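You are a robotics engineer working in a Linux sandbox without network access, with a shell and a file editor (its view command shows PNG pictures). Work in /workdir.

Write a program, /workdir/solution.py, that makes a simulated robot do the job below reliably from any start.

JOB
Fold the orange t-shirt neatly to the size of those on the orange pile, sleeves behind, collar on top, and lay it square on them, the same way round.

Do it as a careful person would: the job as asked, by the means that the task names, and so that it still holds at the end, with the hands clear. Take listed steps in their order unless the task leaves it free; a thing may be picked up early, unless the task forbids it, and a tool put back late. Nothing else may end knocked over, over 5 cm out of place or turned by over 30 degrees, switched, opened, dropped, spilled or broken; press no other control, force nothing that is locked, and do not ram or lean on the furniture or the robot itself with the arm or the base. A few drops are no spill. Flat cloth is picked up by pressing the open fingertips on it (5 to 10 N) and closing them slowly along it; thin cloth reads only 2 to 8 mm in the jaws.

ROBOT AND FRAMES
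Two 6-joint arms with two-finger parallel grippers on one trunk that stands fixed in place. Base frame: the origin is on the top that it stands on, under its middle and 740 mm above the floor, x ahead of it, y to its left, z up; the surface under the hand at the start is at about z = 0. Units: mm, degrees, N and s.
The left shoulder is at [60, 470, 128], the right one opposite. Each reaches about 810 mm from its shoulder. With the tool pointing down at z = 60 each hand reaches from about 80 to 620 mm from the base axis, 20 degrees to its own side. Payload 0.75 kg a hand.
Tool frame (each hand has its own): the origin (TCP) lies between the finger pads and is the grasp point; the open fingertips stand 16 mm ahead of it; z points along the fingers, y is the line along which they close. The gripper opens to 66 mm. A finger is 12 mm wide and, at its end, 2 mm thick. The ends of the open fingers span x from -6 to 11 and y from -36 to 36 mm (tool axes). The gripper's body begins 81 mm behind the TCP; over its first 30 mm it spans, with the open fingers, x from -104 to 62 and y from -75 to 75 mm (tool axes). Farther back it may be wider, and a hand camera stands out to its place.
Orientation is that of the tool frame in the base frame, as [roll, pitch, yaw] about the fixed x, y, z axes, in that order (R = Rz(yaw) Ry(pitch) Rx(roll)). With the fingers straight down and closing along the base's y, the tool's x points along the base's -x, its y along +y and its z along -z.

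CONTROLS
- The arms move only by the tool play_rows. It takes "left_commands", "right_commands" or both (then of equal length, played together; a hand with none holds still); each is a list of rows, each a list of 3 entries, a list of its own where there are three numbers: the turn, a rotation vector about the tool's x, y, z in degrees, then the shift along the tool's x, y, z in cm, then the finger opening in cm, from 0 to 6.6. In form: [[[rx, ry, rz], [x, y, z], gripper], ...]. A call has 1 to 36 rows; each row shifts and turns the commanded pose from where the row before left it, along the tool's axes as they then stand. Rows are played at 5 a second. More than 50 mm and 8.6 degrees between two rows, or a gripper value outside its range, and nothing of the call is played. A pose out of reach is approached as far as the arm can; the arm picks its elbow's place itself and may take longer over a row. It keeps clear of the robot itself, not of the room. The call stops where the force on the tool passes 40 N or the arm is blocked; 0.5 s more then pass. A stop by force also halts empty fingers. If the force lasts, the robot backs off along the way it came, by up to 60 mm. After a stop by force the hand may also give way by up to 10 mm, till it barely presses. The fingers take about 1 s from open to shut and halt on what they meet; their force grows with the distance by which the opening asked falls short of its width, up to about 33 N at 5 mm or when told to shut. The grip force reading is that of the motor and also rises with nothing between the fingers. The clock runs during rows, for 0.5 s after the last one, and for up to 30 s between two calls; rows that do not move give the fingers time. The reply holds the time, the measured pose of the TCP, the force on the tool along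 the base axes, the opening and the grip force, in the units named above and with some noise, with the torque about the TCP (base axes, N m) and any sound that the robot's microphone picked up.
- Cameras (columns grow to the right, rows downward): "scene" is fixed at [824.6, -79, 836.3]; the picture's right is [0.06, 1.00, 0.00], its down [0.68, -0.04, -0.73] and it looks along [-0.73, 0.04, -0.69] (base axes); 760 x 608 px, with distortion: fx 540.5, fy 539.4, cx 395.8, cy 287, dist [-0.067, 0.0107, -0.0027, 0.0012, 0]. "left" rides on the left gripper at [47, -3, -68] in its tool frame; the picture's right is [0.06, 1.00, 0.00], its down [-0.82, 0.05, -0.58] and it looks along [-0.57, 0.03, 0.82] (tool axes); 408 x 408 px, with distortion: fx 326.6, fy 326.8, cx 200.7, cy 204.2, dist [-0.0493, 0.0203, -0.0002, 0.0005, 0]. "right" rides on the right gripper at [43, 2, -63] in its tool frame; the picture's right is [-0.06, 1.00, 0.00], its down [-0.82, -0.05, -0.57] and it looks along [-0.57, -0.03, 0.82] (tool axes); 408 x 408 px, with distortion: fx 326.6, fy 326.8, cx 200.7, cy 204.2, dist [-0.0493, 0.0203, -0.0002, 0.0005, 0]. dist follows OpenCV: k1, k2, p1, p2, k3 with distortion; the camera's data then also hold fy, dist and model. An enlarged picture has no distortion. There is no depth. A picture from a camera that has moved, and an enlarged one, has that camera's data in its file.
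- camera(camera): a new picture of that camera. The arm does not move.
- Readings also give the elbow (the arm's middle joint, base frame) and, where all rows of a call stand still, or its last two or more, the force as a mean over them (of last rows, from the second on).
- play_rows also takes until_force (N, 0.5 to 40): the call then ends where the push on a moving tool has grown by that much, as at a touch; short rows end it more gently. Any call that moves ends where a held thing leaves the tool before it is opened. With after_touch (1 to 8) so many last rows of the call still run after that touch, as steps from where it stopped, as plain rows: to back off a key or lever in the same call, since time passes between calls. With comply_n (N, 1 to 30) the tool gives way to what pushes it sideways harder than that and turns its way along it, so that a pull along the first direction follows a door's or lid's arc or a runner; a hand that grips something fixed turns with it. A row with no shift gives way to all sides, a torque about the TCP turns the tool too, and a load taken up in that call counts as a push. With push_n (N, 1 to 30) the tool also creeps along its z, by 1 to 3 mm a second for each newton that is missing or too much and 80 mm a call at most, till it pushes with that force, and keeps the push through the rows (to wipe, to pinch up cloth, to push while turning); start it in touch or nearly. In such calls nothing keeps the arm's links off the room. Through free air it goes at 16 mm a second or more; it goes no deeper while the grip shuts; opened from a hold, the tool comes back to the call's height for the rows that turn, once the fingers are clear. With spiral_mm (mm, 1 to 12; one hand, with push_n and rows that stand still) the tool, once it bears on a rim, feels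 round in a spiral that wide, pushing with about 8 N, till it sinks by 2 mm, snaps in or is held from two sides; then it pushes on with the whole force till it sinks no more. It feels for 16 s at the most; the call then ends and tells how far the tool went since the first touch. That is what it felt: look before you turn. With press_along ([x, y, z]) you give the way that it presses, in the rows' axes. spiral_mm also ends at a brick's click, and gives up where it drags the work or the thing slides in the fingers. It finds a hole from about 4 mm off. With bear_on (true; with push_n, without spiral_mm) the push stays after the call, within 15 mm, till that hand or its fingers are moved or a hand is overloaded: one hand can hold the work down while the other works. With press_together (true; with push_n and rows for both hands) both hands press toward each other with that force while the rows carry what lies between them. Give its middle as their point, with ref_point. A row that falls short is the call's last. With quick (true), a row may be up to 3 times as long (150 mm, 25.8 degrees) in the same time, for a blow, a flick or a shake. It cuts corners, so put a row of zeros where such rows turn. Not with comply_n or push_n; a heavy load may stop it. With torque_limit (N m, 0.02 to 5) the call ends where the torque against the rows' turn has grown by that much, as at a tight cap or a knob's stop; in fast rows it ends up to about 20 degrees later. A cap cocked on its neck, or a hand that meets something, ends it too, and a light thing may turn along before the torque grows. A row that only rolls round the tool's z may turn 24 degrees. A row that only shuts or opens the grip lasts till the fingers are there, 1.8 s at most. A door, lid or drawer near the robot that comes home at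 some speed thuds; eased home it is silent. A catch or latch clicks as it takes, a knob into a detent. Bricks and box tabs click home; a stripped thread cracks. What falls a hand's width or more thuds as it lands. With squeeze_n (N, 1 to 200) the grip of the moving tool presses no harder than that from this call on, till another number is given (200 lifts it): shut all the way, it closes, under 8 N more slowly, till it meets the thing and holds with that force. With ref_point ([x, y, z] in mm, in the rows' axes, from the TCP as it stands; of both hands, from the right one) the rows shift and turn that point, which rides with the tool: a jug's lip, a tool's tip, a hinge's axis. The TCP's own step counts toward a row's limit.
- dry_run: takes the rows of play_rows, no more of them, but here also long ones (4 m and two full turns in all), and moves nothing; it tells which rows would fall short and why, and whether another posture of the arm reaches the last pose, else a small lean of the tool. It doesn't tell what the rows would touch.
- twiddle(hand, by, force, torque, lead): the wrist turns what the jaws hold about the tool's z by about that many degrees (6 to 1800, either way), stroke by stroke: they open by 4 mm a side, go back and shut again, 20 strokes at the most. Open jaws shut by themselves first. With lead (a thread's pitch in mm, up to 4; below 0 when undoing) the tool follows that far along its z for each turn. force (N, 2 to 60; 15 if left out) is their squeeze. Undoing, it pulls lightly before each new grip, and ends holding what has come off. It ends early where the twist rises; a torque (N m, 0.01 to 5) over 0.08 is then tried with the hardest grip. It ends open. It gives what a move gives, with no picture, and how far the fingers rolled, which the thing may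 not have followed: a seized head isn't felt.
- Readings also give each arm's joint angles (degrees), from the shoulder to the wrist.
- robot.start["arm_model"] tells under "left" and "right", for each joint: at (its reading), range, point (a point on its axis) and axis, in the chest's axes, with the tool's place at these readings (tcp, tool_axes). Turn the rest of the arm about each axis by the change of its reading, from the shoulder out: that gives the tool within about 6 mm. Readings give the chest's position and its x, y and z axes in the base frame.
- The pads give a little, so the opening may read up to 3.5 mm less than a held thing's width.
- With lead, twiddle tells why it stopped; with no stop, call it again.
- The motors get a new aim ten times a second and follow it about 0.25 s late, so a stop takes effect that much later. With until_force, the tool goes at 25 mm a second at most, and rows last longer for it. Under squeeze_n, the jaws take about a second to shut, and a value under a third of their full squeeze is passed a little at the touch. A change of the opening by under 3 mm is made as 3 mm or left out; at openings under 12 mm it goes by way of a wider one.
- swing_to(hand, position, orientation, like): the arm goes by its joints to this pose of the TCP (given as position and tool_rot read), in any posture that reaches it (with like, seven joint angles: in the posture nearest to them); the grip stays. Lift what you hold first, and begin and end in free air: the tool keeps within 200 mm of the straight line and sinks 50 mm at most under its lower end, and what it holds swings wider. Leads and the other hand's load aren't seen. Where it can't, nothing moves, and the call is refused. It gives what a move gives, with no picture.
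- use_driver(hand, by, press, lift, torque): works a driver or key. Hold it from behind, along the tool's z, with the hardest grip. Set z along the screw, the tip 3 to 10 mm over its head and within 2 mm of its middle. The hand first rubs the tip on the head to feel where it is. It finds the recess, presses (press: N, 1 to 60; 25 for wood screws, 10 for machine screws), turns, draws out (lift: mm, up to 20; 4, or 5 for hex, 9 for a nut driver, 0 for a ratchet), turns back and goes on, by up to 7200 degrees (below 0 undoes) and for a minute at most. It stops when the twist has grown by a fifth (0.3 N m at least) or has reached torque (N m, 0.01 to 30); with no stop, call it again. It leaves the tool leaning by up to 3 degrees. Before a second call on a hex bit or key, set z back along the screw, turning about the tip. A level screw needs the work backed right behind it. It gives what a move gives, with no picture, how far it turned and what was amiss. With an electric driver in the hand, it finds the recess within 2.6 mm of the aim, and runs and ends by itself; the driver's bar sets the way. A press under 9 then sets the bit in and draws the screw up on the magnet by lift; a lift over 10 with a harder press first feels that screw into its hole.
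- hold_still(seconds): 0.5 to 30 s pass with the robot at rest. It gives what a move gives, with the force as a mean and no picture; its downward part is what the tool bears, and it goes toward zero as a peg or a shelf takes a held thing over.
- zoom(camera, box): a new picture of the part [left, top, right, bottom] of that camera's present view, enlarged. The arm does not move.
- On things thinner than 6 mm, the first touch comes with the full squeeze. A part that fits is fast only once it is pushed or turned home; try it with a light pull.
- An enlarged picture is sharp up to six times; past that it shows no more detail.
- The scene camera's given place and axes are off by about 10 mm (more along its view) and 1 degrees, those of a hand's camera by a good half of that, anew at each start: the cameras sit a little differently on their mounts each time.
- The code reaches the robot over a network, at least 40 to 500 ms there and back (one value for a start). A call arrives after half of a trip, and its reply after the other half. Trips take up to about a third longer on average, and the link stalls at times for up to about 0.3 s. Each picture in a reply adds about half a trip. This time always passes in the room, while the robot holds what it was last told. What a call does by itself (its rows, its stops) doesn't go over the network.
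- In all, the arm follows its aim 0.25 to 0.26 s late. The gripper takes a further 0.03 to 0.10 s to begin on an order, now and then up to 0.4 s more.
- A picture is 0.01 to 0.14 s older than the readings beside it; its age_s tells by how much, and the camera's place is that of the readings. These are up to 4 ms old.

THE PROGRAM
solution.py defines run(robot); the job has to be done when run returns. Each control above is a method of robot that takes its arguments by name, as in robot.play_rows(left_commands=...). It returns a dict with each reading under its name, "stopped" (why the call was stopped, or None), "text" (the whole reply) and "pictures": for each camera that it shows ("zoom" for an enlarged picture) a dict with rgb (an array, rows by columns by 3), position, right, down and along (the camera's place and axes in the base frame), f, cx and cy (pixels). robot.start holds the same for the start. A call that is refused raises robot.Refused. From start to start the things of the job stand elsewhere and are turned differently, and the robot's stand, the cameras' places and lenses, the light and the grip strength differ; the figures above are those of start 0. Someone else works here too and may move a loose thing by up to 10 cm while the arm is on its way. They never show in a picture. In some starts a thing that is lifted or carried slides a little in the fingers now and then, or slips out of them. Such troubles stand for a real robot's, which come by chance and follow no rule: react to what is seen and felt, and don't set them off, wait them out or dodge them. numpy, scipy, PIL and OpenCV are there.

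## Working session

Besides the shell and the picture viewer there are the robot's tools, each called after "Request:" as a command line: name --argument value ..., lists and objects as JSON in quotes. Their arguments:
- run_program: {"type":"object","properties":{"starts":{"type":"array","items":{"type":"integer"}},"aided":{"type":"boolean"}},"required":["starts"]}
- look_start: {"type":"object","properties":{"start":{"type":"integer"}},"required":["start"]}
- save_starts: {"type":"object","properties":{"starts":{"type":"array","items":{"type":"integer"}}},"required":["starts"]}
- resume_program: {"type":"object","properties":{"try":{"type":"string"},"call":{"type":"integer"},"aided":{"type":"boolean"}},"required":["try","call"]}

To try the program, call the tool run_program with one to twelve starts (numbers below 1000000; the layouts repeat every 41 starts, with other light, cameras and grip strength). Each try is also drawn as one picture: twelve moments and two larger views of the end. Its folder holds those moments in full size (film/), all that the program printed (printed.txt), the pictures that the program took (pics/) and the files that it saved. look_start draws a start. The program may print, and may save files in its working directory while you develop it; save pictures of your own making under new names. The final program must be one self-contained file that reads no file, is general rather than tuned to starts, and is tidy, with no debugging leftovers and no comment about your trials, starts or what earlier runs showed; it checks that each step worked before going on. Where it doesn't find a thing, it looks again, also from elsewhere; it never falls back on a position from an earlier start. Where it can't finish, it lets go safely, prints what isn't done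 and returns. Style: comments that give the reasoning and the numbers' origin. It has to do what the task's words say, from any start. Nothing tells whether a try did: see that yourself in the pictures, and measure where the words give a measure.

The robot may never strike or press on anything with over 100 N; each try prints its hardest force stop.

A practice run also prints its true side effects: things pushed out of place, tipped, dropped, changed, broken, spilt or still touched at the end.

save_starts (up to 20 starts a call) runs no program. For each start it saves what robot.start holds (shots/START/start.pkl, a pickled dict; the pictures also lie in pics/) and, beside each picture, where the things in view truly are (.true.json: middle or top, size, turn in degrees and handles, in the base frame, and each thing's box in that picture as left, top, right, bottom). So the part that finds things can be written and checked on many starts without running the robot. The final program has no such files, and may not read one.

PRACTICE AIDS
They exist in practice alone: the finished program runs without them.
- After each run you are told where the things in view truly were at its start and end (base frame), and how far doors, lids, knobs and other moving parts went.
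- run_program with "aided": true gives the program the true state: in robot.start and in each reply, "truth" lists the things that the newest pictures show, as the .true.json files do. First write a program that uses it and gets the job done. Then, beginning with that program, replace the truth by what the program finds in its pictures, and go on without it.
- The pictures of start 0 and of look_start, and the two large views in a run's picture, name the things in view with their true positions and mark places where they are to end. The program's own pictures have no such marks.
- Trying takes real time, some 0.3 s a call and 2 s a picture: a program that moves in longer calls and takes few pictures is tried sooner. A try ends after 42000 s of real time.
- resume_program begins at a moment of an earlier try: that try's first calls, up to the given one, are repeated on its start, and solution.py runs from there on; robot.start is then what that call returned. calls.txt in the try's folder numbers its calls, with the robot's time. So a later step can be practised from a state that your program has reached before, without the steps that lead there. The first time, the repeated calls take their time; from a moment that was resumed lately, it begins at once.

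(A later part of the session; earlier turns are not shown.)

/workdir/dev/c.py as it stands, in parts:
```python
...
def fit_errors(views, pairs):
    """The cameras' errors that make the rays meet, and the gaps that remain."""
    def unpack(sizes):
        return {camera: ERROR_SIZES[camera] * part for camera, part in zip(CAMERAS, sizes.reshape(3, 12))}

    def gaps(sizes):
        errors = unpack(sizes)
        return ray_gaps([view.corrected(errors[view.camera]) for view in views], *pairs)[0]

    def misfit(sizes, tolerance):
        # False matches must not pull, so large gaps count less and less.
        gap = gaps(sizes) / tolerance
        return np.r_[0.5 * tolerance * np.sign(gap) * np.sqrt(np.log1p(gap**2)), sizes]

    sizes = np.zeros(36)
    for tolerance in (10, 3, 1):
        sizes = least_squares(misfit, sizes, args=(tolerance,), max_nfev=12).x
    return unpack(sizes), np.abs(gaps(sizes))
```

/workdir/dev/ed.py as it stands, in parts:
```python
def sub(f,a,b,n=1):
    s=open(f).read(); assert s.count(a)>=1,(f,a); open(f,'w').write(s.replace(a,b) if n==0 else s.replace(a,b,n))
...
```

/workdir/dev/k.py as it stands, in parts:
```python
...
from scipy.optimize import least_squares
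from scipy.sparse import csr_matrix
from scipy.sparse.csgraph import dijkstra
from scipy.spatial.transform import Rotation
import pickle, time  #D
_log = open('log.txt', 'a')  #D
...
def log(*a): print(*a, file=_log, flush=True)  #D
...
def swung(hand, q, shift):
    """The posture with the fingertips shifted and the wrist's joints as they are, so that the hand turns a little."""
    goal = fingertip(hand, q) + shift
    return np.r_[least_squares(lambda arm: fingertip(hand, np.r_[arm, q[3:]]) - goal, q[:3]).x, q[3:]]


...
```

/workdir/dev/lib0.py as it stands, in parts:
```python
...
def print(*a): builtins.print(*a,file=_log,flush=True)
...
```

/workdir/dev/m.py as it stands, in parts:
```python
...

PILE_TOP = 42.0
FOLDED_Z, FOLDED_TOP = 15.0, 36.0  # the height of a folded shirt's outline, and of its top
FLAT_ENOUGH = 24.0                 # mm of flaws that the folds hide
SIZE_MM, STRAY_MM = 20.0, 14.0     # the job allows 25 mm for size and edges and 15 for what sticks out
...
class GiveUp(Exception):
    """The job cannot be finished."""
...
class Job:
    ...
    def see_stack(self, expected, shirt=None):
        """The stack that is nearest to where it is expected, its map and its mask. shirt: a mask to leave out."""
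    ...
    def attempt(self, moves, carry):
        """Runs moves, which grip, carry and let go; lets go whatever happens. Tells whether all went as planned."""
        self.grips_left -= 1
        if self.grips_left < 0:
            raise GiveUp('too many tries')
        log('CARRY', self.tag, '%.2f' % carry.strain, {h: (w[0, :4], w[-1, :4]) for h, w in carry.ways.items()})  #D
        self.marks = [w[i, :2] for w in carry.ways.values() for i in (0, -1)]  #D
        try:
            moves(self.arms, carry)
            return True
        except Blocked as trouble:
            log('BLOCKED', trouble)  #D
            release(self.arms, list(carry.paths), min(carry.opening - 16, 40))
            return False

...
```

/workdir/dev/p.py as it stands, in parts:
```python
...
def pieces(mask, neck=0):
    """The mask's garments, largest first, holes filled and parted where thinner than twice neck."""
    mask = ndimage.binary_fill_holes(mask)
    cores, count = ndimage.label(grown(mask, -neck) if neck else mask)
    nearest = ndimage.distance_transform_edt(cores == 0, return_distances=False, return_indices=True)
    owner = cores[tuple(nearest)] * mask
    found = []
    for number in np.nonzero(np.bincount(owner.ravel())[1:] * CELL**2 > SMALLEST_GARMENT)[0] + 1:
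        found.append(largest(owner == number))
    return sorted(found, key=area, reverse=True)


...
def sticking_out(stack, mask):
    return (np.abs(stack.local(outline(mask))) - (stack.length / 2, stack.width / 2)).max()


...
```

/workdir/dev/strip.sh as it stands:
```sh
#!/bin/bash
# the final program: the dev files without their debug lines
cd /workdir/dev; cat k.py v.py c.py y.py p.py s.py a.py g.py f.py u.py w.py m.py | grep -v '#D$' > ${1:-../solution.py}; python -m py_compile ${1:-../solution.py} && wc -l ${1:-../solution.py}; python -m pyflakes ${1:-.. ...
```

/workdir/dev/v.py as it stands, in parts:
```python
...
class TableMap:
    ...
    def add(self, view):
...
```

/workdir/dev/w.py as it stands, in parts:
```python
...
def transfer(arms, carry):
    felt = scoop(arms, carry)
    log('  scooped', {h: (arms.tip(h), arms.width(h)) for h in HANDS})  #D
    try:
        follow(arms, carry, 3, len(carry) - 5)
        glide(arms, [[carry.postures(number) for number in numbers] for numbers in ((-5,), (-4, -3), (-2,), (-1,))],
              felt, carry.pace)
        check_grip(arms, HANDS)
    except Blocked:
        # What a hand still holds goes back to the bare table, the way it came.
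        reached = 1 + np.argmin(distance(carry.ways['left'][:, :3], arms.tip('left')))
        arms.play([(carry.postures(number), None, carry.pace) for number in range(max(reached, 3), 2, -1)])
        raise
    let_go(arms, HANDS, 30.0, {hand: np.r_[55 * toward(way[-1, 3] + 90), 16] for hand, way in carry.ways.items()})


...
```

```bash
cd /workdir/dev; cat s.py g.py
```

```text
# ---------------------------------------------------------------------------
# How the shirt lies
# ---------------------------------------------------------------------------

# Half of the flat shirt's outline, measured on a map: x from the hem to the collar, y across.
HEM, ARMPIT, CUFF_LOW, CUFF_TOP, SHOULDER_SEAM, NECK_SIDE, NECK = HALF_OUTLINE = np.array(
    [[0, 157], [252, 159], [248, 200], [332, 246], [390, 140], [432, 53], [418, 0]], float)
PATTERN = np.vstack([HALF_OUTLINE, HALF_OUTLINE[-2::-1] * (1, -1)])
PATTERN_DISTANCE = signed_distance(polygon_mask(PATTERN))
PATTERN_MIDDLE = middle_of(PATTERN_DISTANCE < 0)


def nearly_flat(mask):
    return area(mask) > 0.8 * area(PATTERN_DISTANCE < 0)


def mirrored(point, side):
    return point * np.array([1, side])


class Lie:
    """The pattern on the table; what would lie beyond a straight fold is turned over it."""

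    def __init__(self, x, y, angle, fold_angle=0.0, fold_at=5000.0):
        self.origin, self.angle = np.array([x, y]), angle
        self.up = toward(angle)
        self.axes = np.array([self.up, left_of(self.up)])
        self.normal, self.fold_at = toward(fold_angle), fold_at
        self.match = 0.0

    def on_pattern(self, points):
        return (points - self.origin) @ self.axes.T + PATTERN_MIDDLE

    def unfolded(self, pattern_points):
        return (pattern_points - PATTERN_MIDDLE) @ self.axes + self.origin

    def beyond(self, points):
        return (points - self.origin) @ self.normal - self.fold_at

    def turned_over(self, points):
        return points - 2 * self.beyond(points)[..., None] * self.normal

    def on_table(self, pattern_points):
        points = self.unfolded(pattern_points)
        return np.where(self.beyond(points)[..., None] > 0, self.turned_over(points), points)

    def layer_distances(self, points):
        return [map_value(PATTERN_DISTANCE, self.on_pattern(at)) for at in (points, self.turned_over(points))]

    def outline_distance(self, points):
        return np.maximum(np.minimum(*self.layer_distances(points)), self.beyond(points))

    def is_free(self, pattern_point):
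        """Whether this corner has no other layer over or under it, or lies at the fold's end."""
        point = self.on_table(pattern_point[None])
        return max(self.layer_distances(point))[0] > 12 or abs(self.beyond(point)[0]) < 35

    def span(self, grips):
        """How far two grips can be drawn apart, if each takes every layer that lies there."""
        held = []
        for grip in grips:
            layers = self.on_pattern(np.array([grip, self.turned_over(grip)]))
            outside = map_value(PATTERN_DISTANCE, layers)
            held.append(layers[outside < max(outside.min(), 0) + 8])
        return max(distance(held[0][:, None], held[1]).min(), distance(*grips))


def fit_lie(mask, guesses, far_edge=np.inf):
    """The Lie that matches the mask best, refined from each of the guesses of its numbers.
    What hangs over the table's far edge tells nothing."""
    near = (grown(mask, 70) & (GRID[..., 0] < far_edge - 25))[::4, ::4]
    points, seen = GRID[::4, ::4][near].astype(float), signed_distance(mask)[::4, ::4][near]
    lies = []
    for numbers in guesses:
        for band in (25, 8):
            numbers = least_squares(lambda n: np.tanh(Lie(*n).outline_distance(points) / band) - np.tanh(seen / band),
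                                    numbers, x_scale='jac', max_nfev=12, diff_step=None).x
        lie = Lie(*numbers)
        covered = lie.outline_distance(points) < 0
        lie.match = (covered & (seen < 0)).sum() / (covered | (seen < 0)).sum()
        lies.append(lie)
    return max(lies, key=lambda lie: lie.match)


class Folds:
    """The shapes of the pattern folded once in every way, to compare a mask with."""

    def __init__(self):
        # Points behind a fold that runs along the y axis, with the shape's middle at y = 0.
        self.points = plane_grid((-495, 0), (-330, 331), 10).reshape(-1, 2).astype(float)
        self.numbers, shapes = [], []
        for angle in range(0, 360, 6):
            reach = ((PATTERN - PATTERN_MIDDLE) @ toward(-angle)).max()
            for depth in np.arange(0, reach + 12, 12):
                covered = Lie(-depth, 0, angle, 0, depth).outline_distance(self.points) < 0
                shift = -self.points[covered, 1].mean()
                self.numbers.append((depth, shift, angle))
                shapes.append(Lie(-depth, shift, angle, 0, depth).outline_distance(self.points) < 0)
        self.shapes = np.array(shapes, np.float32)

    def lie(self, mask):
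        """A fold shows as a long edge of the mask's hull."""
        hull = cv2.approxPolyDP(cv2.convexHull(outline(mask).astype(np.float32)), 14, True)[:, 0].astype(float)
        edges = sorted(zip(hull, np.roll(hull, -1, 0)), key=lambda edge: -distance(*edge))[:4]
        middle, guesses = middle_of(mask), []
        for a, b in edges:
            normal = left_of(unit(b - a))
            normal *= np.sign((a - middle) @ normal)
            axes = np.array([normal, left_of(normal)])
            foot = middle + normal * np.percentile((outline(mask) - middle) @ normal, 90)
            seen = (map_value(mask, foot + self.points @ axes) > 0.5).astype(np.float32)
            common = self.shapes @ seen
            matches = common / (self.shapes.sum(1) + seen.sum() - common)
            for n in np.argsort(-matches)[:2]:
                depth, shift, angle = self.numbers[n]
                guesses.append((matches[n], [*(foot + np.array([-depth, shift]) @ axes),
                                             angle + heading(normal), heading(normal), depth]))
        folded = fit_lie(mask, [numbers for _, numbers in sorted(guesses, key=lambda guess: -guess[0])[:4]])
        # On a shirt that is nearly flat, a fold would only be made up to explain the tucked sleeves.
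        return fit_lie(mask, [[*middle, folded.angle]]) if nearly_flat(mask) else folded


# ---------------------------------------------------------------------------
# Spreading the shirt
# ---------------------------------------------------------------------------

HANG_Z = 535.0   # the shirt's longest line, from a hem corner to the far sleeve, hangs free
LAY_Z = 12.0
# Where on the pattern the corners are pinched. For the last lay the jaws take only the hem's very
# edge, since a deeper bite leaves a ridge along it.
HEM_GRIP, HEM_OPENING = np.array([8.0, 140.0]), 36.0
CORNER_GRIP, CUFF_GRIP = np.array([17.0, 140.0]), np.array([322.0, 225.0])
PRINT = np.array([[268.0, 0.0], [325.0, 0.0]])  # the print's light and dark part
HEM_DROP, CUFF_DROP, ENDS_DROP = 420.0, 345.0, 290.0  # how far the shirt hangs below each pair of grips
CHANGE_OF_HANDS = 60.0  # what an extra lay costs, in the measure of the other costs
CROWDED = 3.0           # the strain of a lay with room and one change of hands stays below this


def nearest_alike(yaw, wanted):
    """The jaws are alike both ways round: yaw or its opposite, whichever is nearer to wanted."""
    return wanted + wrap(2 * (yaw - wanted)) / 2


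def tip_near(mask, point, size=40.0):
    """Where to pinch the cloth's tip at point, and the heading in which the tip points."""
    cells = GRID[mask].astype(float)
    grip = cells[distance(cells, point) < size].mean(0)
    return grip, heading(grip - cells[distance(cells, point) < 2 * size].mean(0))


def corner_near(mask, point, outward):
    """The mask's point near this one that stands out most in the given direction."""
    points = outline(mask)
    away = distance(points, point)
    points = points[away < away.min() + 45]
    return points[np.argmax(points @ outward)]


def farthest_pair(mask):
    points = outline(mask)[::3]
    spans = distance(points[:, None], points)
    return points[list(np.unravel_index(spans.argmax(), spans.shape))]


def plan_line(room, grip, yaw, surface=0.0):
    """One hand hangs the shirt up by grip and lays it down in a line, so that its lowest corner trails."""
    places, angles, directions = placings()
    line = placed(np.array([[x, y] for x in np.linspace(-260, 290, 10) for y in (-70, 0, 70)]), places, directions)
    tails, ends = places - 260 * directions, places + 260 * directions
    shared = 2 * room.crowding(line) + 0.02 * distance(tails, grip) + 0.5 * np.maximum(np.abs(ends[:, 1]) - 430, 0)
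    traits = np.c_[places / 50, 3 * directions]
    options = []
    for hand in HANDS:
        turned = yaw + np.array([0.0, 30, -30, 60, -60, 90])
        strains = pinch_strain(hand, np.tile(grip, (6, 1)), turned) + np.abs(turned - yaw) / 100
        if np.isinf(strains.min()):
            continue
        # The run-up may come in at an angle, where the arm would not reach straight behind the line.
        bends = np.array([0.0, -35, 35, -70, 70])
        run_ups = tails - 150 * directions_of(angles + bends[:, None])
        reaches = distance(run_ups, SHOULDER[hand][:2])
        run_up_costs = (0.05 * np.abs(bends)[:, None] + 0.3 * np.maximum(reaches - 620, 0) + 1000 * (reaches > 670)
                        + 0.2 * np.maximum(70 - map_value(room.to_things, run_ups), 0)
                        + 0.6 * np.maximum(150 - distance(run_ups, 0), 0))
        starts = run_ups[run_up_costs.argmin(0), np.arange(len(angles))]
        costs = (shared + run_up_costs.min(0) + 0.3 * stretch(hand, ends)
                 + 0.3 * stretch(other(hand), tails + 70 * directions))

        def build(n):
            # Up high the arm reaches farthest with the hand in line with it.
            first, top, last = (heading(point - SHOULDER[hand][:2]) for point in (grip, starts[n], ends[n]))
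            first, last = nearest_alike(turned[strains.argmin()], first), nearest_alike(angles[n], last)
            carry = Carry({hand: smooth([
                [*grip, surface, first], [*grip, surface + 110, first], [*(grip + starts[n]) / 2, 400, top],
                [*starts[n], HANG_Z, top], [*tails[n], HANG_Z - 40, top],
                [*(tails[n] + 130 * directions[n]), HANG_Z - 120, top],
                [*(ends[n] - 30 * directions[n]), 45, last], [*ends[n], LAY_Z, last]], 120)},
                skews=(0,), boxes=[(room.pile, slice(3 if surface else 0, None))])
            carry.footprint = line[n]
            return carry
        options.append(first_possible(costs, build, traits))
    return easiest(options)


class Lays:
    """Ways in which both hands lift the shirt by two grips, stretch it and lay it down, trailing."""

    def __init__(self, room, grips, span, drop, sides=(1, -1), opening=44.0):
        """The cloth hangs down by drop. The hands lead toward the given sides of the line
        from the first grip to the second (1: its left)."""
        self.room, self.grips, self.span, self.drop, self.sides, self.opening = room, grips, span, drop, sides, opening

    def best(self, costs, ends, angles, run=None):
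        """The best of the lays that end at ends, leading along angles, after a run of that length."""
        directions = directions_of(angles)
        starts = ends - (run or self.drop + 50) * directions
        # The hanging cloth must not sweep over the pole.
        ahead, aside = -(starts * directions).sum(1), np.abs((starts * directions_of(angles + 90)).sum(1))
        costs = costs + 0.8 * np.maximum(np.minimum.reduce([ahead + 90, 170 - aside, distance(starts, ends) - ahead]), 0)
        options = []
        for first_hand in HANDS:
            # Lines are headings from the right hand to the left one; past 115 degrees off y the arms would cross.
            line_now = 90 + wrap(heading(SIDE[first_hand] * (self.grips[0] - self.grips[1])) - 90)
            within = all(min(pinch_strain(hand, np.tile(grip, (3, 1)), line_now + np.array([0, 25, -25]))) < np.inf
                         and self.room.can_pinch(grip) for hand, grip in zip((first_hand, other(first_hand)), self.grips))
            for side in self.sides if within and abs(line_now - 90) < 115 else ():
                lines = 90 + wrap(angles + 90 * side * SIDE[first_hand] - 90)
                halves = self.span / 2 * directions_of(lines)
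                stretches = np.array([stretch(hand, at + SIDE[hand] * halves, easy)
                                      for hand in HANDS for at, easy in ((starts, 620), (ends, 570))])
                effort = 0.03 * np.abs(lines - line_now) + 0.05 * np.abs(lines - 90) + 0.3 * stretches.sum(0)
                carry = first_possible(np.where((np.abs(lines - 90) < 110) & (stretches < 130).all(0), costs + effort, np.inf),
                                       lambda n: self._carry(line_now, lines[n], starts[n], ends[n]),
                                       np.c_[ends / 50, 3 * directions])
                if carry:
                    carry.side = side
                    carry.released = [carry.ways[hand][-1, :2] for hand in (first_hand, other(first_hand))]
                    options.append(carry)
        return easiest(options)

    def _carry(self, line_now, line, start, end):
        middle, apart_now, high = np.mean(self.grips, 0), distance(*self.grips), self.drop + 10
        direction = unit(end - start)
        # A shallow touch-down makes the cloth trail instead of piling up.
        poses = smooth([[*middle, 0, line_now, apart_now], [*middle, 90, line_now, apart_now],
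                        [*(middle + start) / 2, 0.75 * high, (line_now + line) / 2, self.span],
                        [*start, high, line, self.span], [*(start + 0.28 * (end - start)), high - 70, line, self.span],
                        [*(end - 30 * direction), 40, line, self.span], [*end, LAY_Z, line, self.span]], 80)
        offsets = lifted(poses[:, 4:] / 2 * directions_of(poses[:, 3]), 0.0)
        carry = Carry({hand: np.c_[poses[:, :3] + SIDE[hand] * offsets, poses[:, 3]] for hand in HANDS}, self.opening,
                      boxes=[(self.room.pile,)])
        carry.direction = direction
        carry.footprint = placed(np.array([[x, y * max(200, self.span / 2)] for x in (20, 20 - self.drop)
                                           for y in (-1, 1)]), end, direction)
        return carry

    def anywhere(self, hem_turn=None):
        """Wherever there is room. For a lay by the cuffs, hem_turn (0 back up, 180 front up)
        has it go so that the hem can best be taken next."""
        places, angles, directions = placings()
        shape = np.array([[x, y] for x in np.linspace(-0.5, 0.5, 7) * self.drop for y in np.linspace(-245, 245, 7)])
        costs = 2 * self.room.crowding(placed(shape, places, directions))
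        ends = places + (self.drop / 2 - 20) * directions
        if hem_turn is not None:
            near = costs < costs.min() + 70
            costs[~near] = np.inf
            hems = ends[near] - (CUFF_GRIP - HEM_GRIP)[0] * directions[near]
            costs[near] += np.minimum(hem_access(hems, angles[near] + hem_turn), CHANGE_OF_HANDS) + hem_turn / 180 * CHANGE_OF_HANDS
        return self.best(costs, ends, angles)

    def onto(self, lie):
        """The lay by the hem's corners that leaves the shirt lying so."""
        held = np.array([[HEM_GRIP[0] + self.opening / 2, 0.0]])
        return self.best(np.zeros(1), lie.unfolded(held), np.array([lie.angle + 180]))

    def crosswise(self):
        """A short lay that leaves the hem about along x, so that the hands can change corners."""
        ends, angles, directions = placings(20.0, 10.0)
        shape = np.array([[x, y] for x in (20, -80, -180, -280) for y in np.linspace(-160, 160, 5)])
        across = (np.abs(directions[:, 0]) < 0.3) & (np.abs(ends[:, 1]) < 250)
        ends, angles, directions = ends[across], angles[across], directions[across]
        costs = 2 * self.room.crowding(placed(shape, ends, directions)) + hem_access(ends, angles + 180)
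        return self.best(costs, ends, angles, run=260.0)


def hem_access(middles, angles):
    """How awkward it is to take the hem of shirts that lie back up, collar toward angles, with the
    left hand at the left corner, as the last lay needs it; inf where that cannot be done."""
    costs = np.where(np.abs(wrap(angles)) < 106, 0.05 * np.abs(wrap(angles)), np.inf)
    for hand in HANDS:
        good = np.isfinite(costs)
        corners = middles[good] + SIDE[hand] * (HEM_GRIP[1] + 8) * directions_of(angles[good] + 90)
        costs[good] += 20 * np.min([pinch_strain(hand, corners, angles[good] + 90 + skew) + abs(skew) / 100
                                    for skew in (0, 25, -25)], 0)
    return costs


def facing(lie, marks, back_up):
    """1 if the part of the shirt before the fold has its front up, else -1.
    marks: where the print's two parts are seen, if they are. back_up: it was laid so."""
    beyond = lie.beyond(lie.unfolded(PRINT))
    for mark, spot, past in zip(marks, lie.on_table(PRINT), beyond):
        if mark is not None and distance(mark, spot) < 70 and abs(past) > 20:
            return -np.sign(past)
    if back_up:
        return -1
    return np.sign(beyond[np.argmax(np.abs(beyond))]) * (1 if all(mark is None for mark in marks) else -1)


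def corner_grip(lie, mask, corner, grip):
    """Where to pinch a corner of the pattern: grip, moved as far as the mask shows the corner to be off;
    and how far that is."""
    at, inside, pinched = lie.on_table(np.array([corner, corner + 20 * unit(PATTERN_MIDDLE - corner), grip]))
    seen = corner_near(mask, at, unit(at - inside))
    return seen + pinched - at, distance(seen, at)


def flaws(lie, mask, far_edge):
    """By how many mm the shirt's outline departs from the flat pattern's. A tucked sleeve does
    not count, and a pleat at the hem counts little, since both end up inside."""
    edge = [[x, y] for x in np.linspace(40, 230, 6) for y in (-HEM[1], HEM[1])] + [[22, y] for y in (-120, -60, 0, 60, 120)]
    edge += [mirrored(point, side) for point in (NECK_SIDE, NECK, (NECK_SIDE + SHOULDER_SEAM) / 2) for side in (1, -1)]
    edge = lie.unfolded(np.array(edge))
    return max(map_value(signed_distance(mask), edge[edge[:, 0] < far_edge]).max(),
               lie.outline_distance(outline(mask)).max() - 15)
```

```bash
cd /workdir/dev; cat f.py; sed -n 205,250p m.py
```

```text
# ---------------------------------------------------------------------------
# Folding
# ---------------------------------------------------------------------------

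SLEEVE_X = 318.0  # where along the pattern the sleeves are pinched
HEM_BITE = 24.0   # and how far from the hem the sides are; farther in, the corner flops back
# The side folds taper toward the hem. That gives the flaps there enough cloth to stay down,
# and makes up for the width that the cross fold squeezes out of them.
HEM_TAPER = 3.0
SIDE_INSET = 4.0   # the side folds lie this far inside the pile's half width, since the strip bulges at the shoulders
STICKS_OUT = 32.0  # a smaller flap does not stay down when it is turned over
SIDE_LOOP, CROSS_LOOP = 33.0, 14.0  # cloth that the round of a fold and the pinched ridge take up
SHOULDER_X, SHOULDER_Y = 422.0, 73.0  # the shoulder's edge, where the cross fold usually grips it
# A sleeve that is not pinched with its shoulder swings open. Its flap begins some 25 mm below the
# shoulder's edge at 20 mm from the strip's side, and ever lower farther in.
FROM_SIDE, CROSS_BITE, CROSS_OPENING = 20.0, 46.0, 52.0
SHOULDER_SLOPE = (NECK_SIDE[0] - SHOULDER_SEAM[0]) / (SHOULDER_SEAM[1] - NECK_SIDE[1])
COLLAR_EXTRA = 20.0                 # the collar's tips stand out beyond the shoulders
FOLD_X = 310.0                      # any nearer, and the hands could not lay the collar down beside the pole
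# The arcs of the folds: part of the way, height as a part of the flap's length, part of the last tilt.
# A side goes over high, so that it hangs and does not shove the shirt.
SIDE_ARC = ((0, 0.3, 0), (0.2, 0.7, 0), (0.5, 0.87, 0.3), (0.8, 0.62, 0.7), (1.04, 0.2, 1), (1, 0, 1))
# The collar's half is let down hanging straight. If it leaned over, the sleeves would swing open under it.
CROSS_ARC = ((0.25, 0.52, 0), (0.5, 0.95, 0.2), (0.65, 0.7, 0.3), (0.8, 0.42, 0.5), (0.93, 0.17, 1), (1.02, 0.08, 1), (1, 0, 1))
# Drawing the strip in: by how much it comes, reckoned for a hanging chain, if its hem's grips go to this x and z.
DRAW_IN = np.array([[30, 68, 30], [50, 60, 70], [88, 46, 120], [122, 34, 160]], float)
DRAW_BITE, DRAW_OPENING = 34.0, 42.0  # deep enough to hold the side flaps too
DRAW_Y = (61.0, 69.0)  # the fingertips then stand this far to each side of the pole


def fold_place(room):
    """Where both hands reach all of the flat shirt: straight ahead, hem near, the collar on the table."""
    return Lie(np.clip(room.far_edge - NECK_SIDE[0] - 6, 85, 122) + PATTERN_MIDDLE[0], 0.0, 0.0)


def edge_at(mask, start, direction):
    """How far from start the mask ends along direction."""
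    steps = np.arange(0.0, 320)
    return steps[map_value(mask, start + steps[:, None] * direction) > 0.5].max(initial=0)


def side_edges(lie, mask, side, stations):
    """How far the shirt reaches to one side of its middle line at these x of the pattern."""
    return np.array([edge_at(mask, lie.unfolded(np.array([x, 0.0])), side * left_of(lie.up)) for x in stations])


def tracked(lie, mask, open_sides, far_edge):
    """The pattern's place from the parts of the outline that no fold has changed."""
    points = outline(mask)
    collar_shows = lie.unfolded(NECK)[0] < far_edge
    numbers = before = np.r_[lie.origin, lie.angle]
    for tolerance in (12, 5, 3):
        x, y = Lie(*numbers).on_pattern(points).T
        use = (x > 370) & (np.abs(y) < 72) & collar_shows
        for side in open_sides:
            use |= (x > 45) & (x < 225) & (side * y > 0)
        if use.sum() < 30:
            break

        def misfit(n):
            # Where the collar or the sides are missing, the hem is taken to have stayed in what they would tell.
            hem_moved = Lie(*before).on_pattern(Lie(*n).unfolded(np.zeros(2)))
            return np.r_[Lie(*n).outline_distance(points[use]), np.repeat(hem_moved, [20 * (not collar_shows), 20 * (not open_sides)])]
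        numbers = least_squares(misfit, numbers, loss='cauchy', f_scale=tolerance, x_scale=(1, 1, 0.3)).x
    return Lie(*numbers)


def along_strip(lie, mask):
    """The Lie moved onto the middle line of the strip that the side folds have left."""
    stations = np.arange(40.0, 400, 20)
    left, right = (side_edges(lie, mask, side, stations) for side in (1, -1))
    whole = left + right > 135
    if whole.sum() < 5:
        return lie
    slope, offset = np.polyfit(stations[whole] - PATTERN_MIDDLE[0], (left - right)[whole] / 2, 1)
    return Lie(*(lie.origin + offset * left_of(lie.up)), lie.angle + np.degrees(np.arctan(slope)))


def shoulder_edges(lie, mask):
    """The points of the pattern at which the strip ends, on the lines of the cross fold's two grips."""
    edges = []
    for side in (1, -1):
        chest, *shoulder = side_edges(lie, mask, side, [300, 360, 375, 390])
        y = np.clip(np.median(shoulder) - FROM_SIDE, 58, 92)
        x = 200 + edge_at(mask, lie.unfolded(np.array([200.0, side * min(y, SHOULDER_Y)])), lie.up)
        # Where the strip flares toward the shoulder, the sleeve's flap begins lower.
        edges.append([x - SHOULDER_SLOPE * max(y - SHOULDER_Y, 0) - np.clip(max(shoulder) - chest - 10, 0, 12), side * y])
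    return np.array(edges)


def fold_way(edge, goal, inward, bite, opening, arc, land, last_tilt):
    """The way that turns the cloth's edge over from edge to goal. The inner finger bites this far
    in from the edge and the outer one stands on the table, so little cloth is gathered.
    The fingers end at the height land, pointing back at the fold, as the cloth runs."""
    start, end = edge + bite * inward, goal - bite * inward
    free = distance(start, end) / 2 + 5
    rows = [[*(start - opening / 2 * inward), 0, 0]]
    rows += [[*(start + part * (end - start)), land + height * free, swing * last_tilt] for part, height, swing in arc]
    return np.array([[x, y, z, heading(inward) - 90, 0, tilt] for x, y, z, tilt in rows])


def side_way(lie, side, x, reach, goal, last_tilt):
    """The way for the edge at x of the pattern, from reach to goal beside the middle line."""
    edge, landing = lie.unfolded(np.array([[x, side * reach], [x, side * goal]]))
    return fold_way(edge, landing, -side * left_of(lie.up), 25.0, 36.0, SIDE_ARC, 14.0, last_tilt)


def plan_side_fold(lie, side, grips, pile):
    """One or both hands turn a side over. grips: (x, reach, goal) for each, the hem's first."""
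    options = []
    for tilt in (-50.0, -25.0, 0.0):
        ways = [side_way(lie, side, *grip, tilt if grip[0] > 150 else -45.0) for grip in grips]
        # The far hand comes across to the hem, which it only reaches with its jaws askew.
        options += [Carry(dict(zip(hands, ways)), 36.0, 22.0, (0, 25, -25, 45, -45), boxes=[(pile,)])
                    for hands in (HANDS, HANDS[::-1])]
        for carry in options[-2:]:
            carry.strain += (50 + tilt) / 500
    return easiest(options)


def cross_fold_x(length):
    """Where on the pattern to fold across, for the collar's half to come out this long."""
    return NECK_SIDE[0] - length - COLLAR_EXTRA - CROSS_LOOP


def tow_for(lie, length):
    """By how much the strip has to be drawn away from the robot before it is folded across."""
    return max(FOLD_X - lie.unfolded(np.array([cross_fold_x(length), 0.0]))[0], 0) * lie.up


def side_by_side(ways, opening, pace, pile):
    """The Carry for two ways across the strip. The hands are wider than the grips are apart,
    so their fingers lean toward each other. A lean that had to change on the way would twist the cloth."""
    for way, opposite in zip(ways, ways[::-1]):
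        way[:, 4] = np.sign(toward(way[0, 3]) @ (opposite - way)[0, :2])
    for give, skews, leans in ((9.0, (0,), (30, 38, 46)), (16.0, (0,), (38, 46, 54)), (30.0, (0, 20, -20), (38, 46))):
        for lean, hands in product(leans, (HANDS, HANDS[::-1])):
            carry = Carry({hand: way * [1, 1, 1, 1, lean, 1] for hand, way in zip(hands, ways)},
                          opening, pace, skews, give=give, boxes=[(pile,)])
            if carry.possible:
                return carry
    return None


def plan_draw_in(lie, mask, by, pile):
    """Both hands draw the strip this far toward the robot by its hem. The pole is in the way,
    so the hem goes up along it, and is let down again with the slack in a wave."""
    x, z = (np.interp(by, DRAW_IN[:, 0], column) for column in DRAW_IN.T[1:])
    grips = []
    for side in (1, -1):
        y = np.clip(side_edges(lie, mask, side, [20, 35]).min() - FROM_SIDE, 42, DRAW_Y[1])
        inside = lie.unfolded(np.array([100.0, side * y]))
        grips.append(inside - (edge_at(mask, inside, -lie.up) - DRAW_BITE + DRAW_OPENING / 2) * lie.up)
    y = np.clip(distance(*grips) / 2, *DRAW_Y)
    ways = []
    for side, grip in zip((1, -1), grips):
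        rows = [[*grip, 0], [*grip, 24], [x, side * y, z], [DRAW_IN[0, 1], side * y, DRAW_IN[0, 2]]]
        ways.append(np.array([[*row, lie.angle + 90, 0, 0] for row in rows]))
    return side_by_side(ways, DRAW_OPENING, 18.0, pile)


def plan_cross_fold(lie, edges, pile):
    """Both hands turn the shoulders, which end at these points of the pattern, over onto the hem."""
    fold, tow = cross_fold_x(pile.length), tow_for(lie, pile.length)
    ways = []
    for x, y in edges:
        edge, goal = lie.unfolded(np.array([[x, y], [2 * fold + CROSS_LOOP - x, np.clip(y, -SHOULDER_Y - 3, SHOULDER_Y + 3)]]))
        way = fold_way(edge + tow, goal + tow, -lie.up, CROSS_BITE, CROSS_OPENING, CROSS_ARC, 22.0, -40.0)
        way = np.vstack([way[0], way])
        # The inner finger stands on four layers, so the jaws tilt for the outer one to reach the table.
        way[0] += [*-tow, 0, 0, 0, 5]
        # The pinch itself draws the cloth on by a third of the opening, which the tow need not.
        way[1, :3] += [*(-CROSS_OPENING / 3 * lie.up), 20]
        ways.append(way)
    return side_by_side(ways, CROSS_OPENING, 30.0, pile)


def folded_at(lie, pile):
    """Where the folded shirt will lie."""
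    middle = lie.unfolded(np.array([cross_fold_x(pile.length) - pile.length / 2, 0.0])) + tow_for(lie, pile.length)
    return Stack(middle, -lie.up, pile.width, pile.length, FOLDED_TOP)
    def make_room(self):
        """Slides the pile off the place where the shirt is to lie flat."""
        place = fold_place(self.room)
        to_shirt = signed_distance(hull_of(place.unfolded(PATTERN)))

        def gaps(poses):
            return map_value(to_shirt, placed(self.pile.rim(), poses[..., :2], directions_of(poses[..., 2]))).min(-1)

        def haul_aside():
            onward = self.haul_to(folded_at(place, self.pile))
            return Haul(self.room, self.pile, box_round(self.mask), lambda poses: np.where(
                gaps(poses) > 24, onward.remaining(poses) + np.maximum(60 - gaps(poses), 0) / 40, np.inf))

        self.slide_pile(lambda pile: gaps(pile.pose) > 14, haul_aside, most=8)

    def return_pile(self):
        if self.home is None:
            return
        self.slide_pile(lambda pile: self.off_home(pile.pose) < 1.25, lambda: self.haul_home(self.pile, box_round(self.mask)), most=26)
        log('  HOME', '%.2f' % self.off_home(self.pile.pose), self.home.pose, self.pile.pose)  #D
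        if self.off_home(self.pile.pose) > 2:
            raise GiveUp('the pile is not back in its place')

    # --- Spreading

    def spread(self):
        """Lays the shirt out until it is flat, front down and where it can be folded. Returns how it lies."""
        last, kinds = None, []
        while True:
            self.make_room()
            marks = [middle_of(mark) if area(mark) > least else None
                     for mark, least in zip(print_marks(self.table, self.mask), (400, 150))]
            kind = kinds[-1] if kinds else None
            if kind == 'hem':
                place = fold_place(self.room)
                flat = tracked(fit_lie(self.mask, [[*place.origin, place.angle]], self.far_edge), self.mask, (1, -1), self.far_edge)
                log('  flat? flaws %.0f' % flaws(flat, self.mask, self.far_edge), flat.unfolded(np.zeros(2)), flat.angle, marks)  #D
                if marks[0] is not None:
                    last.side = -last.side
                elif flaws(flat, self.mask, self.far_edge) < FLAT_ENOUGH:
                    return flat
            # What has been tried again and again is left out, so that the shirt gets hung up anew.
            worn = {each for each, most in WORN.items() if kinds.count(each) >= most}
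            carry = None
            if not worn:
                lie = self.folds.lie(self.mask)
```

```bash
cd /workdir/dev; cat > e28.py <<'EOF'
from ed import *
sub('m.py','''PILE_TOP = 42.0
''','''PILE_TOP = 42.0                    # two shirts, pressed flat
''',1)
sub('m.py','''            raise GiveUp('the pile is not back in its place')
''','''            raise GiveUp('the pile is not back in its place')
        seen, _, mask = self.see_stack(self.pile, self.mask)
        log('  END %.0f x %.0f sticks %.0f' % (seen.width, seen.length, sticking_out(seen, mask)))  #D
        if max(seen.width - self.pile.width, seen.length - self.pile.length) > 2 * SIZE_MM or sticking_out(seen, mask) > STRAY_MM:
            raise GiveUp('the shirts of the pile do not lie square on each other')
''',1)
sub('s.py',''', max_nfev=12, diff_step=None).x''',''', max_nfev=12).x''',1)
EOF
PYTHONPATH=. python e28.py; mkdir -p old/v046; cp k.py v.py c.py y.py p.py s.py a.py g.py f.py u.py w.py m.py old/v046/; ./strip.sh 2>&1 | head -3
cat > lint.py <<'EOF'
import ast,builtins,re,sys,symtable
src=open('/workdir/solution.py').read(); tree=ast.parse(src)
top=symtable.symtable(src,'s','exec'); defined={s.get_name() for s in top.get_symbols() if s.is_assigned() or s.is_imported()}
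used=set()
def walk(t):
    for s in t.get_symbols():
        if s.is_referenced() and (s.is_global() or t is top):
            used.add(s.get_name())
            if s.get_name() not in defined and not hasattr(builtins,s.get_name()): print('undefined',s.get_name(),'in',t.get_name())
        if t.get_type()=='function' and s.is_local() and not s.is_referenced() and s.get_name() not in ('_','self','.0'):
            if not any(s.get_name() in [x.get_name() for x in c.get_symbols()] for c in t.get_children()): print('unused local',s.get_name(),'in',t.get_name())
    for c in t.get_children(): walk(c)
walk(top); print('unused globals',defined-used)
st={n.attr for n in ast.walk(tree) if isinstance(n,ast.Attribute) and isinstance(n.ctx,ast.Store)}
ld={n.attr for n in ast.walk(tree) if isinstance(n,ast.Attribute) and isinstance(n.ctx,ast.Load)}
meth={f.name for c in ast.walk(tree) if isinstance(c,ast.ClassDef) for f in c.body if isinstance(f,ast.FunctionDef)}
print('attrs never read',st-ld,'methods never used',{m for m in meth-ld if not m.startswith('__')})
print('self attrs never set',{n.attr for n in ast.walk(tree) if isinstance(n,ast.Attribute) and isinstance(n.value,ast.Name) and n.value.id in('self','carry','last','lie')}-st-meth)
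print('longest',max(map(len,src.splitlines())),sum(len(l)>130 for l in src.splitlines()))
print([l for l in src.splitlines() if re.search(r'open\(|pickle|\blog\(|truth|trial|\bstarts? \d|earlier run|#D|TODO',l)])
EOF
python lint.py; grep -n "print(" ../solution.py; cat t7.py t39.py | head -50
```

```text
2454 ../solution.py
python3.13: No module named pyflakes
unused local openings in _play_some
unused local centre in matched_rays
unused local found in matched_rays
unused local i in matched_rays
unused local rays_i in matched_rays
unused local j in matched_rays
unused local rays_j in matched_rays
unused local errors in gaps
unused local ring in varied_views
unused local count in pieces
unused local inner in print_marks
unused local middle in around
unused local margin in box
unused local boxes in __init__
unused local number in postures
unused local heights in follow
unused local lags in feel_table
unused local pace in glide
unused local out in ways_out
unused local halves in best
unused local offsets in _carry
unused local corners in hem_access
unused local lie in side_edges
unused local mask in side_edges
unused local side in side_edges
unused local land in fold_way
unused local last_tilt in fold_way
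unused local free in fold_way
unused local lie in plan_side_fold
unused local side in plan_side_fold
unused local pile in plan_side_fold
unused local ways in plan_side_fold
unused local lean in side_by_side
unused local clearance in __init__
unused local free in __init__
unused local fingers in _outcomes
unused local last in plan_transfer
unused local fold_end in plan_transfer
unused local reach in plan_transfer
unused local lean in plan_pats
unused local tip in plan_pats
unused local part in scoop
unused local squarest in see_stack
unused local trouble in attempt
unused local trouble in slide_pile
unused local ends in lay_by_cuffs
unused globals {'run', 'ARMPIT', 'csr_matrix', 'CUFF_LOW', 'dijkstra'}
attrs never read set() methods never used set()
self attrs never set set()
longest 135 7
[]
2436:                    print('The shirt is on the pile, but may not be quite neat.')
2453:            print('Not done:', reason)
exec(open('/workdir/dev/fake.py').read())
f0='/workdir/runs/031_start2/look08.pkl'
D=pickle.load(open(f0,'rb'))
job=restore(R(D['commanded']),f0,2); job.pile.top=42.
fs=iter(['031_start2/look09','031_start2/look10','031_start2/look11','031_start2/look11'])
def look(expected,z=CLOTH_Z):
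    D=pickle.load(open('/workdir/runs/%s.pkl'%next(fs),'rb'))
    def mk(d):
        v = View.__new__(View); v.__dict__.update(d); return v
    job.table=TableMap([mk(d) for d in D['views']],z,pile=job.pile); job.mask=pieces(job.table.orange&~polygon_mask(job.pile.corners(14)))[0]
job.look=look; job.see_stack=lambda e,s=None:(e,polygon_mask(e.corners()))
pl=fold_place(job.room); lie=tracked(fit_lie(job.mask,[[*pl.origin,0]],job.far_edge),job.mask,(1,-1),job.far_edge); print(lie.unfolded(np.zeros(2)),lie.angle,flaws(lie,job.mask,job.far_edge))
job.fold(lie); print(job.put_on_pile(job.folded_shirt(1.),1.)); print(job.return_pile())
exec(open('/workdir/dev/fake.py').read())
f0='/workdir/runs/042_start104/look34.pkl'
D=pickle.load(open(f0,'rb'))
class R2(R):
    n=0
    def play_rows(s,left_commands=None,right_commands=None):
        rows=left_commands or right_commands
        if len(rows)>30 and left_commands and right_commands and s.n<2:
            s.n+=1
            r=R.play_rows(s,left_commands[:12],right_commands[:12]); r['right hand out of reach, approached as far as the arm can']='row 12 (row 12: the arm is stretched; short by %s mm and 1.0 degrees)'%('5.0' if s.n==1 else '25.0'); return r
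        return R.play_rows(s,left_commands,right_commands)
job=restore(R2(D['commanded']),f0,104)
carry=job.lay_by_hem([np.array([97.4,-105.2]),np.array([369.9,-73.1])],1) ; c2=job.lay_by_hem([np.array([97.4,-105.2]),np.array([369.9,-73.1])],-1)
carry=carry if carry and carry.kind=='hem' else c2
print(job.attempt(pinch_and_carry,carry))
# draw in
for n,org,ang,nxt in ((14,[110.3,-.7],0.,(15,15,15,15)),(27,[104.3,-6.6],5.2,(28,))):
    f0='/workdir/runs/042_start104/look%d.pkl'%n; D=pickle.load(open(f0,'rb')); job=restore(R(D['commanded']),f0,104)
    fs=iter(nxt)
    def look(e,z=CLOTH_Z):
        j=restore(R(D['commanded']),'/workdir/runs/042_start104/look%d.pkl'%next(fs),104); job.table,job.mask=j.table,j.mask
    job.look=look
    lie=Lie(*(np.array(org)+PATTERN_MIDDLE[0]*toward(ang)),ang)
    try:
        l=job.draw_in(along_strip(lie,job.mask)); print(l.unfolded(np.zeros(2)),l.angle,shoulder_edges(along_strip(l,job.mask),job.mask))
    except Misfolded: print('misfolded')
```

```bash
cd /workdir/dev; cat > e29.py <<'EOF'
from ed import *
sub('k.py','''from scipy.sparse import csr_matrix
from scipy.sparse.csgraph import dijkstra
''','',1)
sub('m.py','''except Blocked as trouble:''','''except Blocked:''',0)
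sub('m.py','''log('BLOCKED', trouble)''','''log('BLOCKED', sys.exception())''',0)
sub('k.py','import pickle, time  #D','import pickle, sys, time  #D',1)
EOF
PYTHONPATH=. python e29.py
python - <<'EOF'
s=open('lint.py').read()
i=s.index("        if t.get_type()=='function'"); j=s.index("    for c in t.get_children(): walk(c)")
s=s[:i]+s[j:]+'''
for f in ast.walk(tree):
    if isinstance(f,ast.FunctionDef):
        N=[n for n in ast.walk(f) if isinstance(n,ast.Name)]
        u=({n.id for n in N if isinstance(n.ctx,ast.Store)}|{a.arg for a in f.args.args})-{n.id for n in N if isinstance(n.ctx,ast.Load)}-{'_','self'}
        if u: print('unused',u,'in',f.name)
'''
open('lint.py','w').write(s)
EOF
sed -i 's/; python -m pyflakes.*$/; python lint.py/' strip.sh
sed -i 's/job.see_stack=lambda e,s=None:(e,polygon_mask(e.corners()))/job.see_stack=lambda e,s=None:(e,job.table,polygon_mask(e.corners())); print_area=lambda t,m:2000./' t7.py
cat fake.py | head -8; ./build.sh k.py v.py c.py y.py p.py s.py a.py g.py f.py u.py w.py m.py r.py; rm -f /tmp/log.txt; time OMP_NUM_THREADS=1 python t7.py 2>&1 | tail; grep -v "play t" /tmp/log.txt | tail -12 | cut -c1-200; OMP_NUM_THREADS=1 python t39.py 2>&1 | tail -5; ./strip.sh; cp k.py v.py c.py y.py p.py s.py a.py g.py f.py u.py w.py m.py old/v046/
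```

```text
# offline robot: follows commands exactly, returns stored pictures
import sys,os
os.chdir('/tmp'); exec(open('/workdir/solution.py').read())
S=pickle.load(open('/workdir/shots/11/start.pkl','rb'))
class R:
    start=dict(S); Refused=KeyError
    def __init__(s,cmd):
        s.pose={h:[np.array(cmd[h][0]),np.array(cmd[h][1])] for h in HANDS}; s.t=0; s.start=s.reply()
2530 ../solution.py
[106.4  -0.5] 1.8254204296804428 1.9685992544605113
True
None
  felt {'right': np.float64(-1.4346328736260574), 'left': np.float64(-1.358837543902247)}
  scooped {'left': (array([153.1,  42.2,  26. ]), 5), 'right': (array([153. , -37.2,  26. ]), 5)}
  hidden 0.00
  LAID flaw 0.10 177 x 224 sticks 1 [0. 0.] 0.0
pile [308.7 244.7 179.6] 177 x 224 edge 586.0 []
  push to [321.5 343.2 155.6] total 2.8 lean 16.0
PUSH ['left'] 1.6 s
  felt {'left': np.float64(-1.749566813875079)}
  seen [321.5 343.2 155.6] 177 x 224 expected [321.5 343.2 155.6]
pile [321.5 343.2 155.6] 177 x 224 edge 586.0 []
  HOME 0.75 [306.6 345.1 152. ] [321.5 343.2 155.6]
  END 177 x 224 sticks 1
False
misfolded
[-17.2 -26.8] 5.337097281760732 [[407.1  79. ]
 [416.  -72. ]]
2452 ../solution.py
unused globals {'run', 'CUFF_LOW', 'ARMPIT'}
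attrs never read set() methods never used set()
self attrs never set set()
longest 135 7
[]
unused {'count'} in pieces
real	0m8.482s
user	0m8.189s
sys	0m0.290s
```

```bash
cd /workdir/dev; sed -i 's/cores, count = ndimage.label/cores, _ = ndimage.label/' p.py; ./strip.sh; awk 'length>125{print FILENAME": "FNR": "$0}' ../solution.py
```

```text
2452 ../solution.py
unused globals {'ARMPIT', 'CUFF_LOW', 'run'}
attrs never read set() methods never used set()
self attrs never set set()
longest 135 7
[]
../solution.py: 260:                 ahead = {hand: forward(hand, between(now[hand], goal[hand], count) - self.offset[hand])[2:] for hand in hands}
../solution.py: 287:         slight = [int(found[1]) for found in map(STRETCHED.search, notes) if found and float(found[2]) < 15 and float(found[3]) < 3]
../solution.py: 1197:     arms.play([({hand: shifted(hand, q, lags[hand] + [0, 0, press_z(hand, q) + 1]) for hand, q in postures.items()}, None, 10)])
../solution.py: 1425:                 carry = first_possible(np.where((np.abs(lines - 90) < 110) & (stretches < 130).all(0), costs + effort, np.inf),
../solution.py: 1461:             costs[near] += np.minimum(hem_access(hems, angles[near] + hem_turn), CHANGE_OF_HANDS) + hem_turn / 180 * CHANGE_OF_HANDS
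../solution.py: 1544: CROSS_ARC = ((0.25, 0.52, 0), (0.5, 0.95, 0.2), (0.65, 0.7, 0.3), (0.8, 0.42, 0.5), (0.93, 0.17, 1), (1.02, 0.08, 1), (1, 0, 1))
../solution.py: 1583:             return np.r_[Lie(*n).outline_distance(points[use]), np.repeat(hem_moved, [20 * (not collar_shows), 20 * (not open_sides)])]
../solution.py: 1687:         edge, goal = lie.unfolded(np.array([[x, y], [2 * fold + CROSS_LOOP - x, np.clip(y, -SHOULDER_Y - 3, SHOULDER_Y + 3)]]))
../solution.py: 1756:         face, length, swing, slant = (part.reshape(-1, 1) for part in np.meshgrid([0, 90, 180, 270], lengths, swings, slants))
../solution.py: 1764:         contacts = np.dstack(np.broadcast_arrays(-depth - PUSH_RUN * (np.arange(count + 1) == 0), np.clip(aside, -most, most), 0))
../solution.py: 1789:         free = map_value(np.minimum.reduce([TO_ROBOT - 25, room.to_ends + 15, to_far - 15, to_shirt - 25]), LATTICE[..., :2]) > 0
../solution.py: 1824:         again = sum((distance(ends[:, :2], pose[:2]) < 35) & (np.abs(wrap(ends[:, 2] - pose[2])) < 10) for pose in self.visited)
../solution.py: 1834:                 if carry := easiest(Carry({hand: way}, FULLY_OPEN, 20.0, (0,), level=True, give=9.0, hover_z=125.0, boxes=boxes)
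../solution.py: 2031:             FREE_Y[:] = np.percentile([*FREE_Y, pile.centre[1] + np.sign(pile.centre[1]) * (PILE_SPARE + WALL_GAP)], [0, 100])
../solution.py: 2137:         return Haul(self.room, self.pile, stack, lambda poses: transfer_costs(stack, self.pile, poses) + home.remaining(poses) / 2)
../solution.py: 2157:         self.slide_pile(lambda pile: self.off_home(pile.pose) < 1.25, lambda: self.haul_home(self.pile, box_round(self.mask)), most=26)
../solution.py: 2161:         if max(seen.width - self.pile.width, seen.length - self.pile.length) > 2 * SIZE_MM or sticking_out(seen, mask) > STRAY_MM:
../solution.py: 2176:                 flat = tracked(fit_lie(self.mask, [[*place.origin, place.angle]], self.far_edge), self.mask, (1, -1), self.far_edge)
../solution.py: 2309:                     x = usual if np.interp(usual, stations, over) > 0.6 * over[part].max() else stations[part][over[part].argmax()]
../solution.py: 2312:                     grips.append((x, reach, min(2 * line_at(x) + SIDE_LOOP - max(reach, HEM[1] * (reach > 130)), reach - 65)))
```

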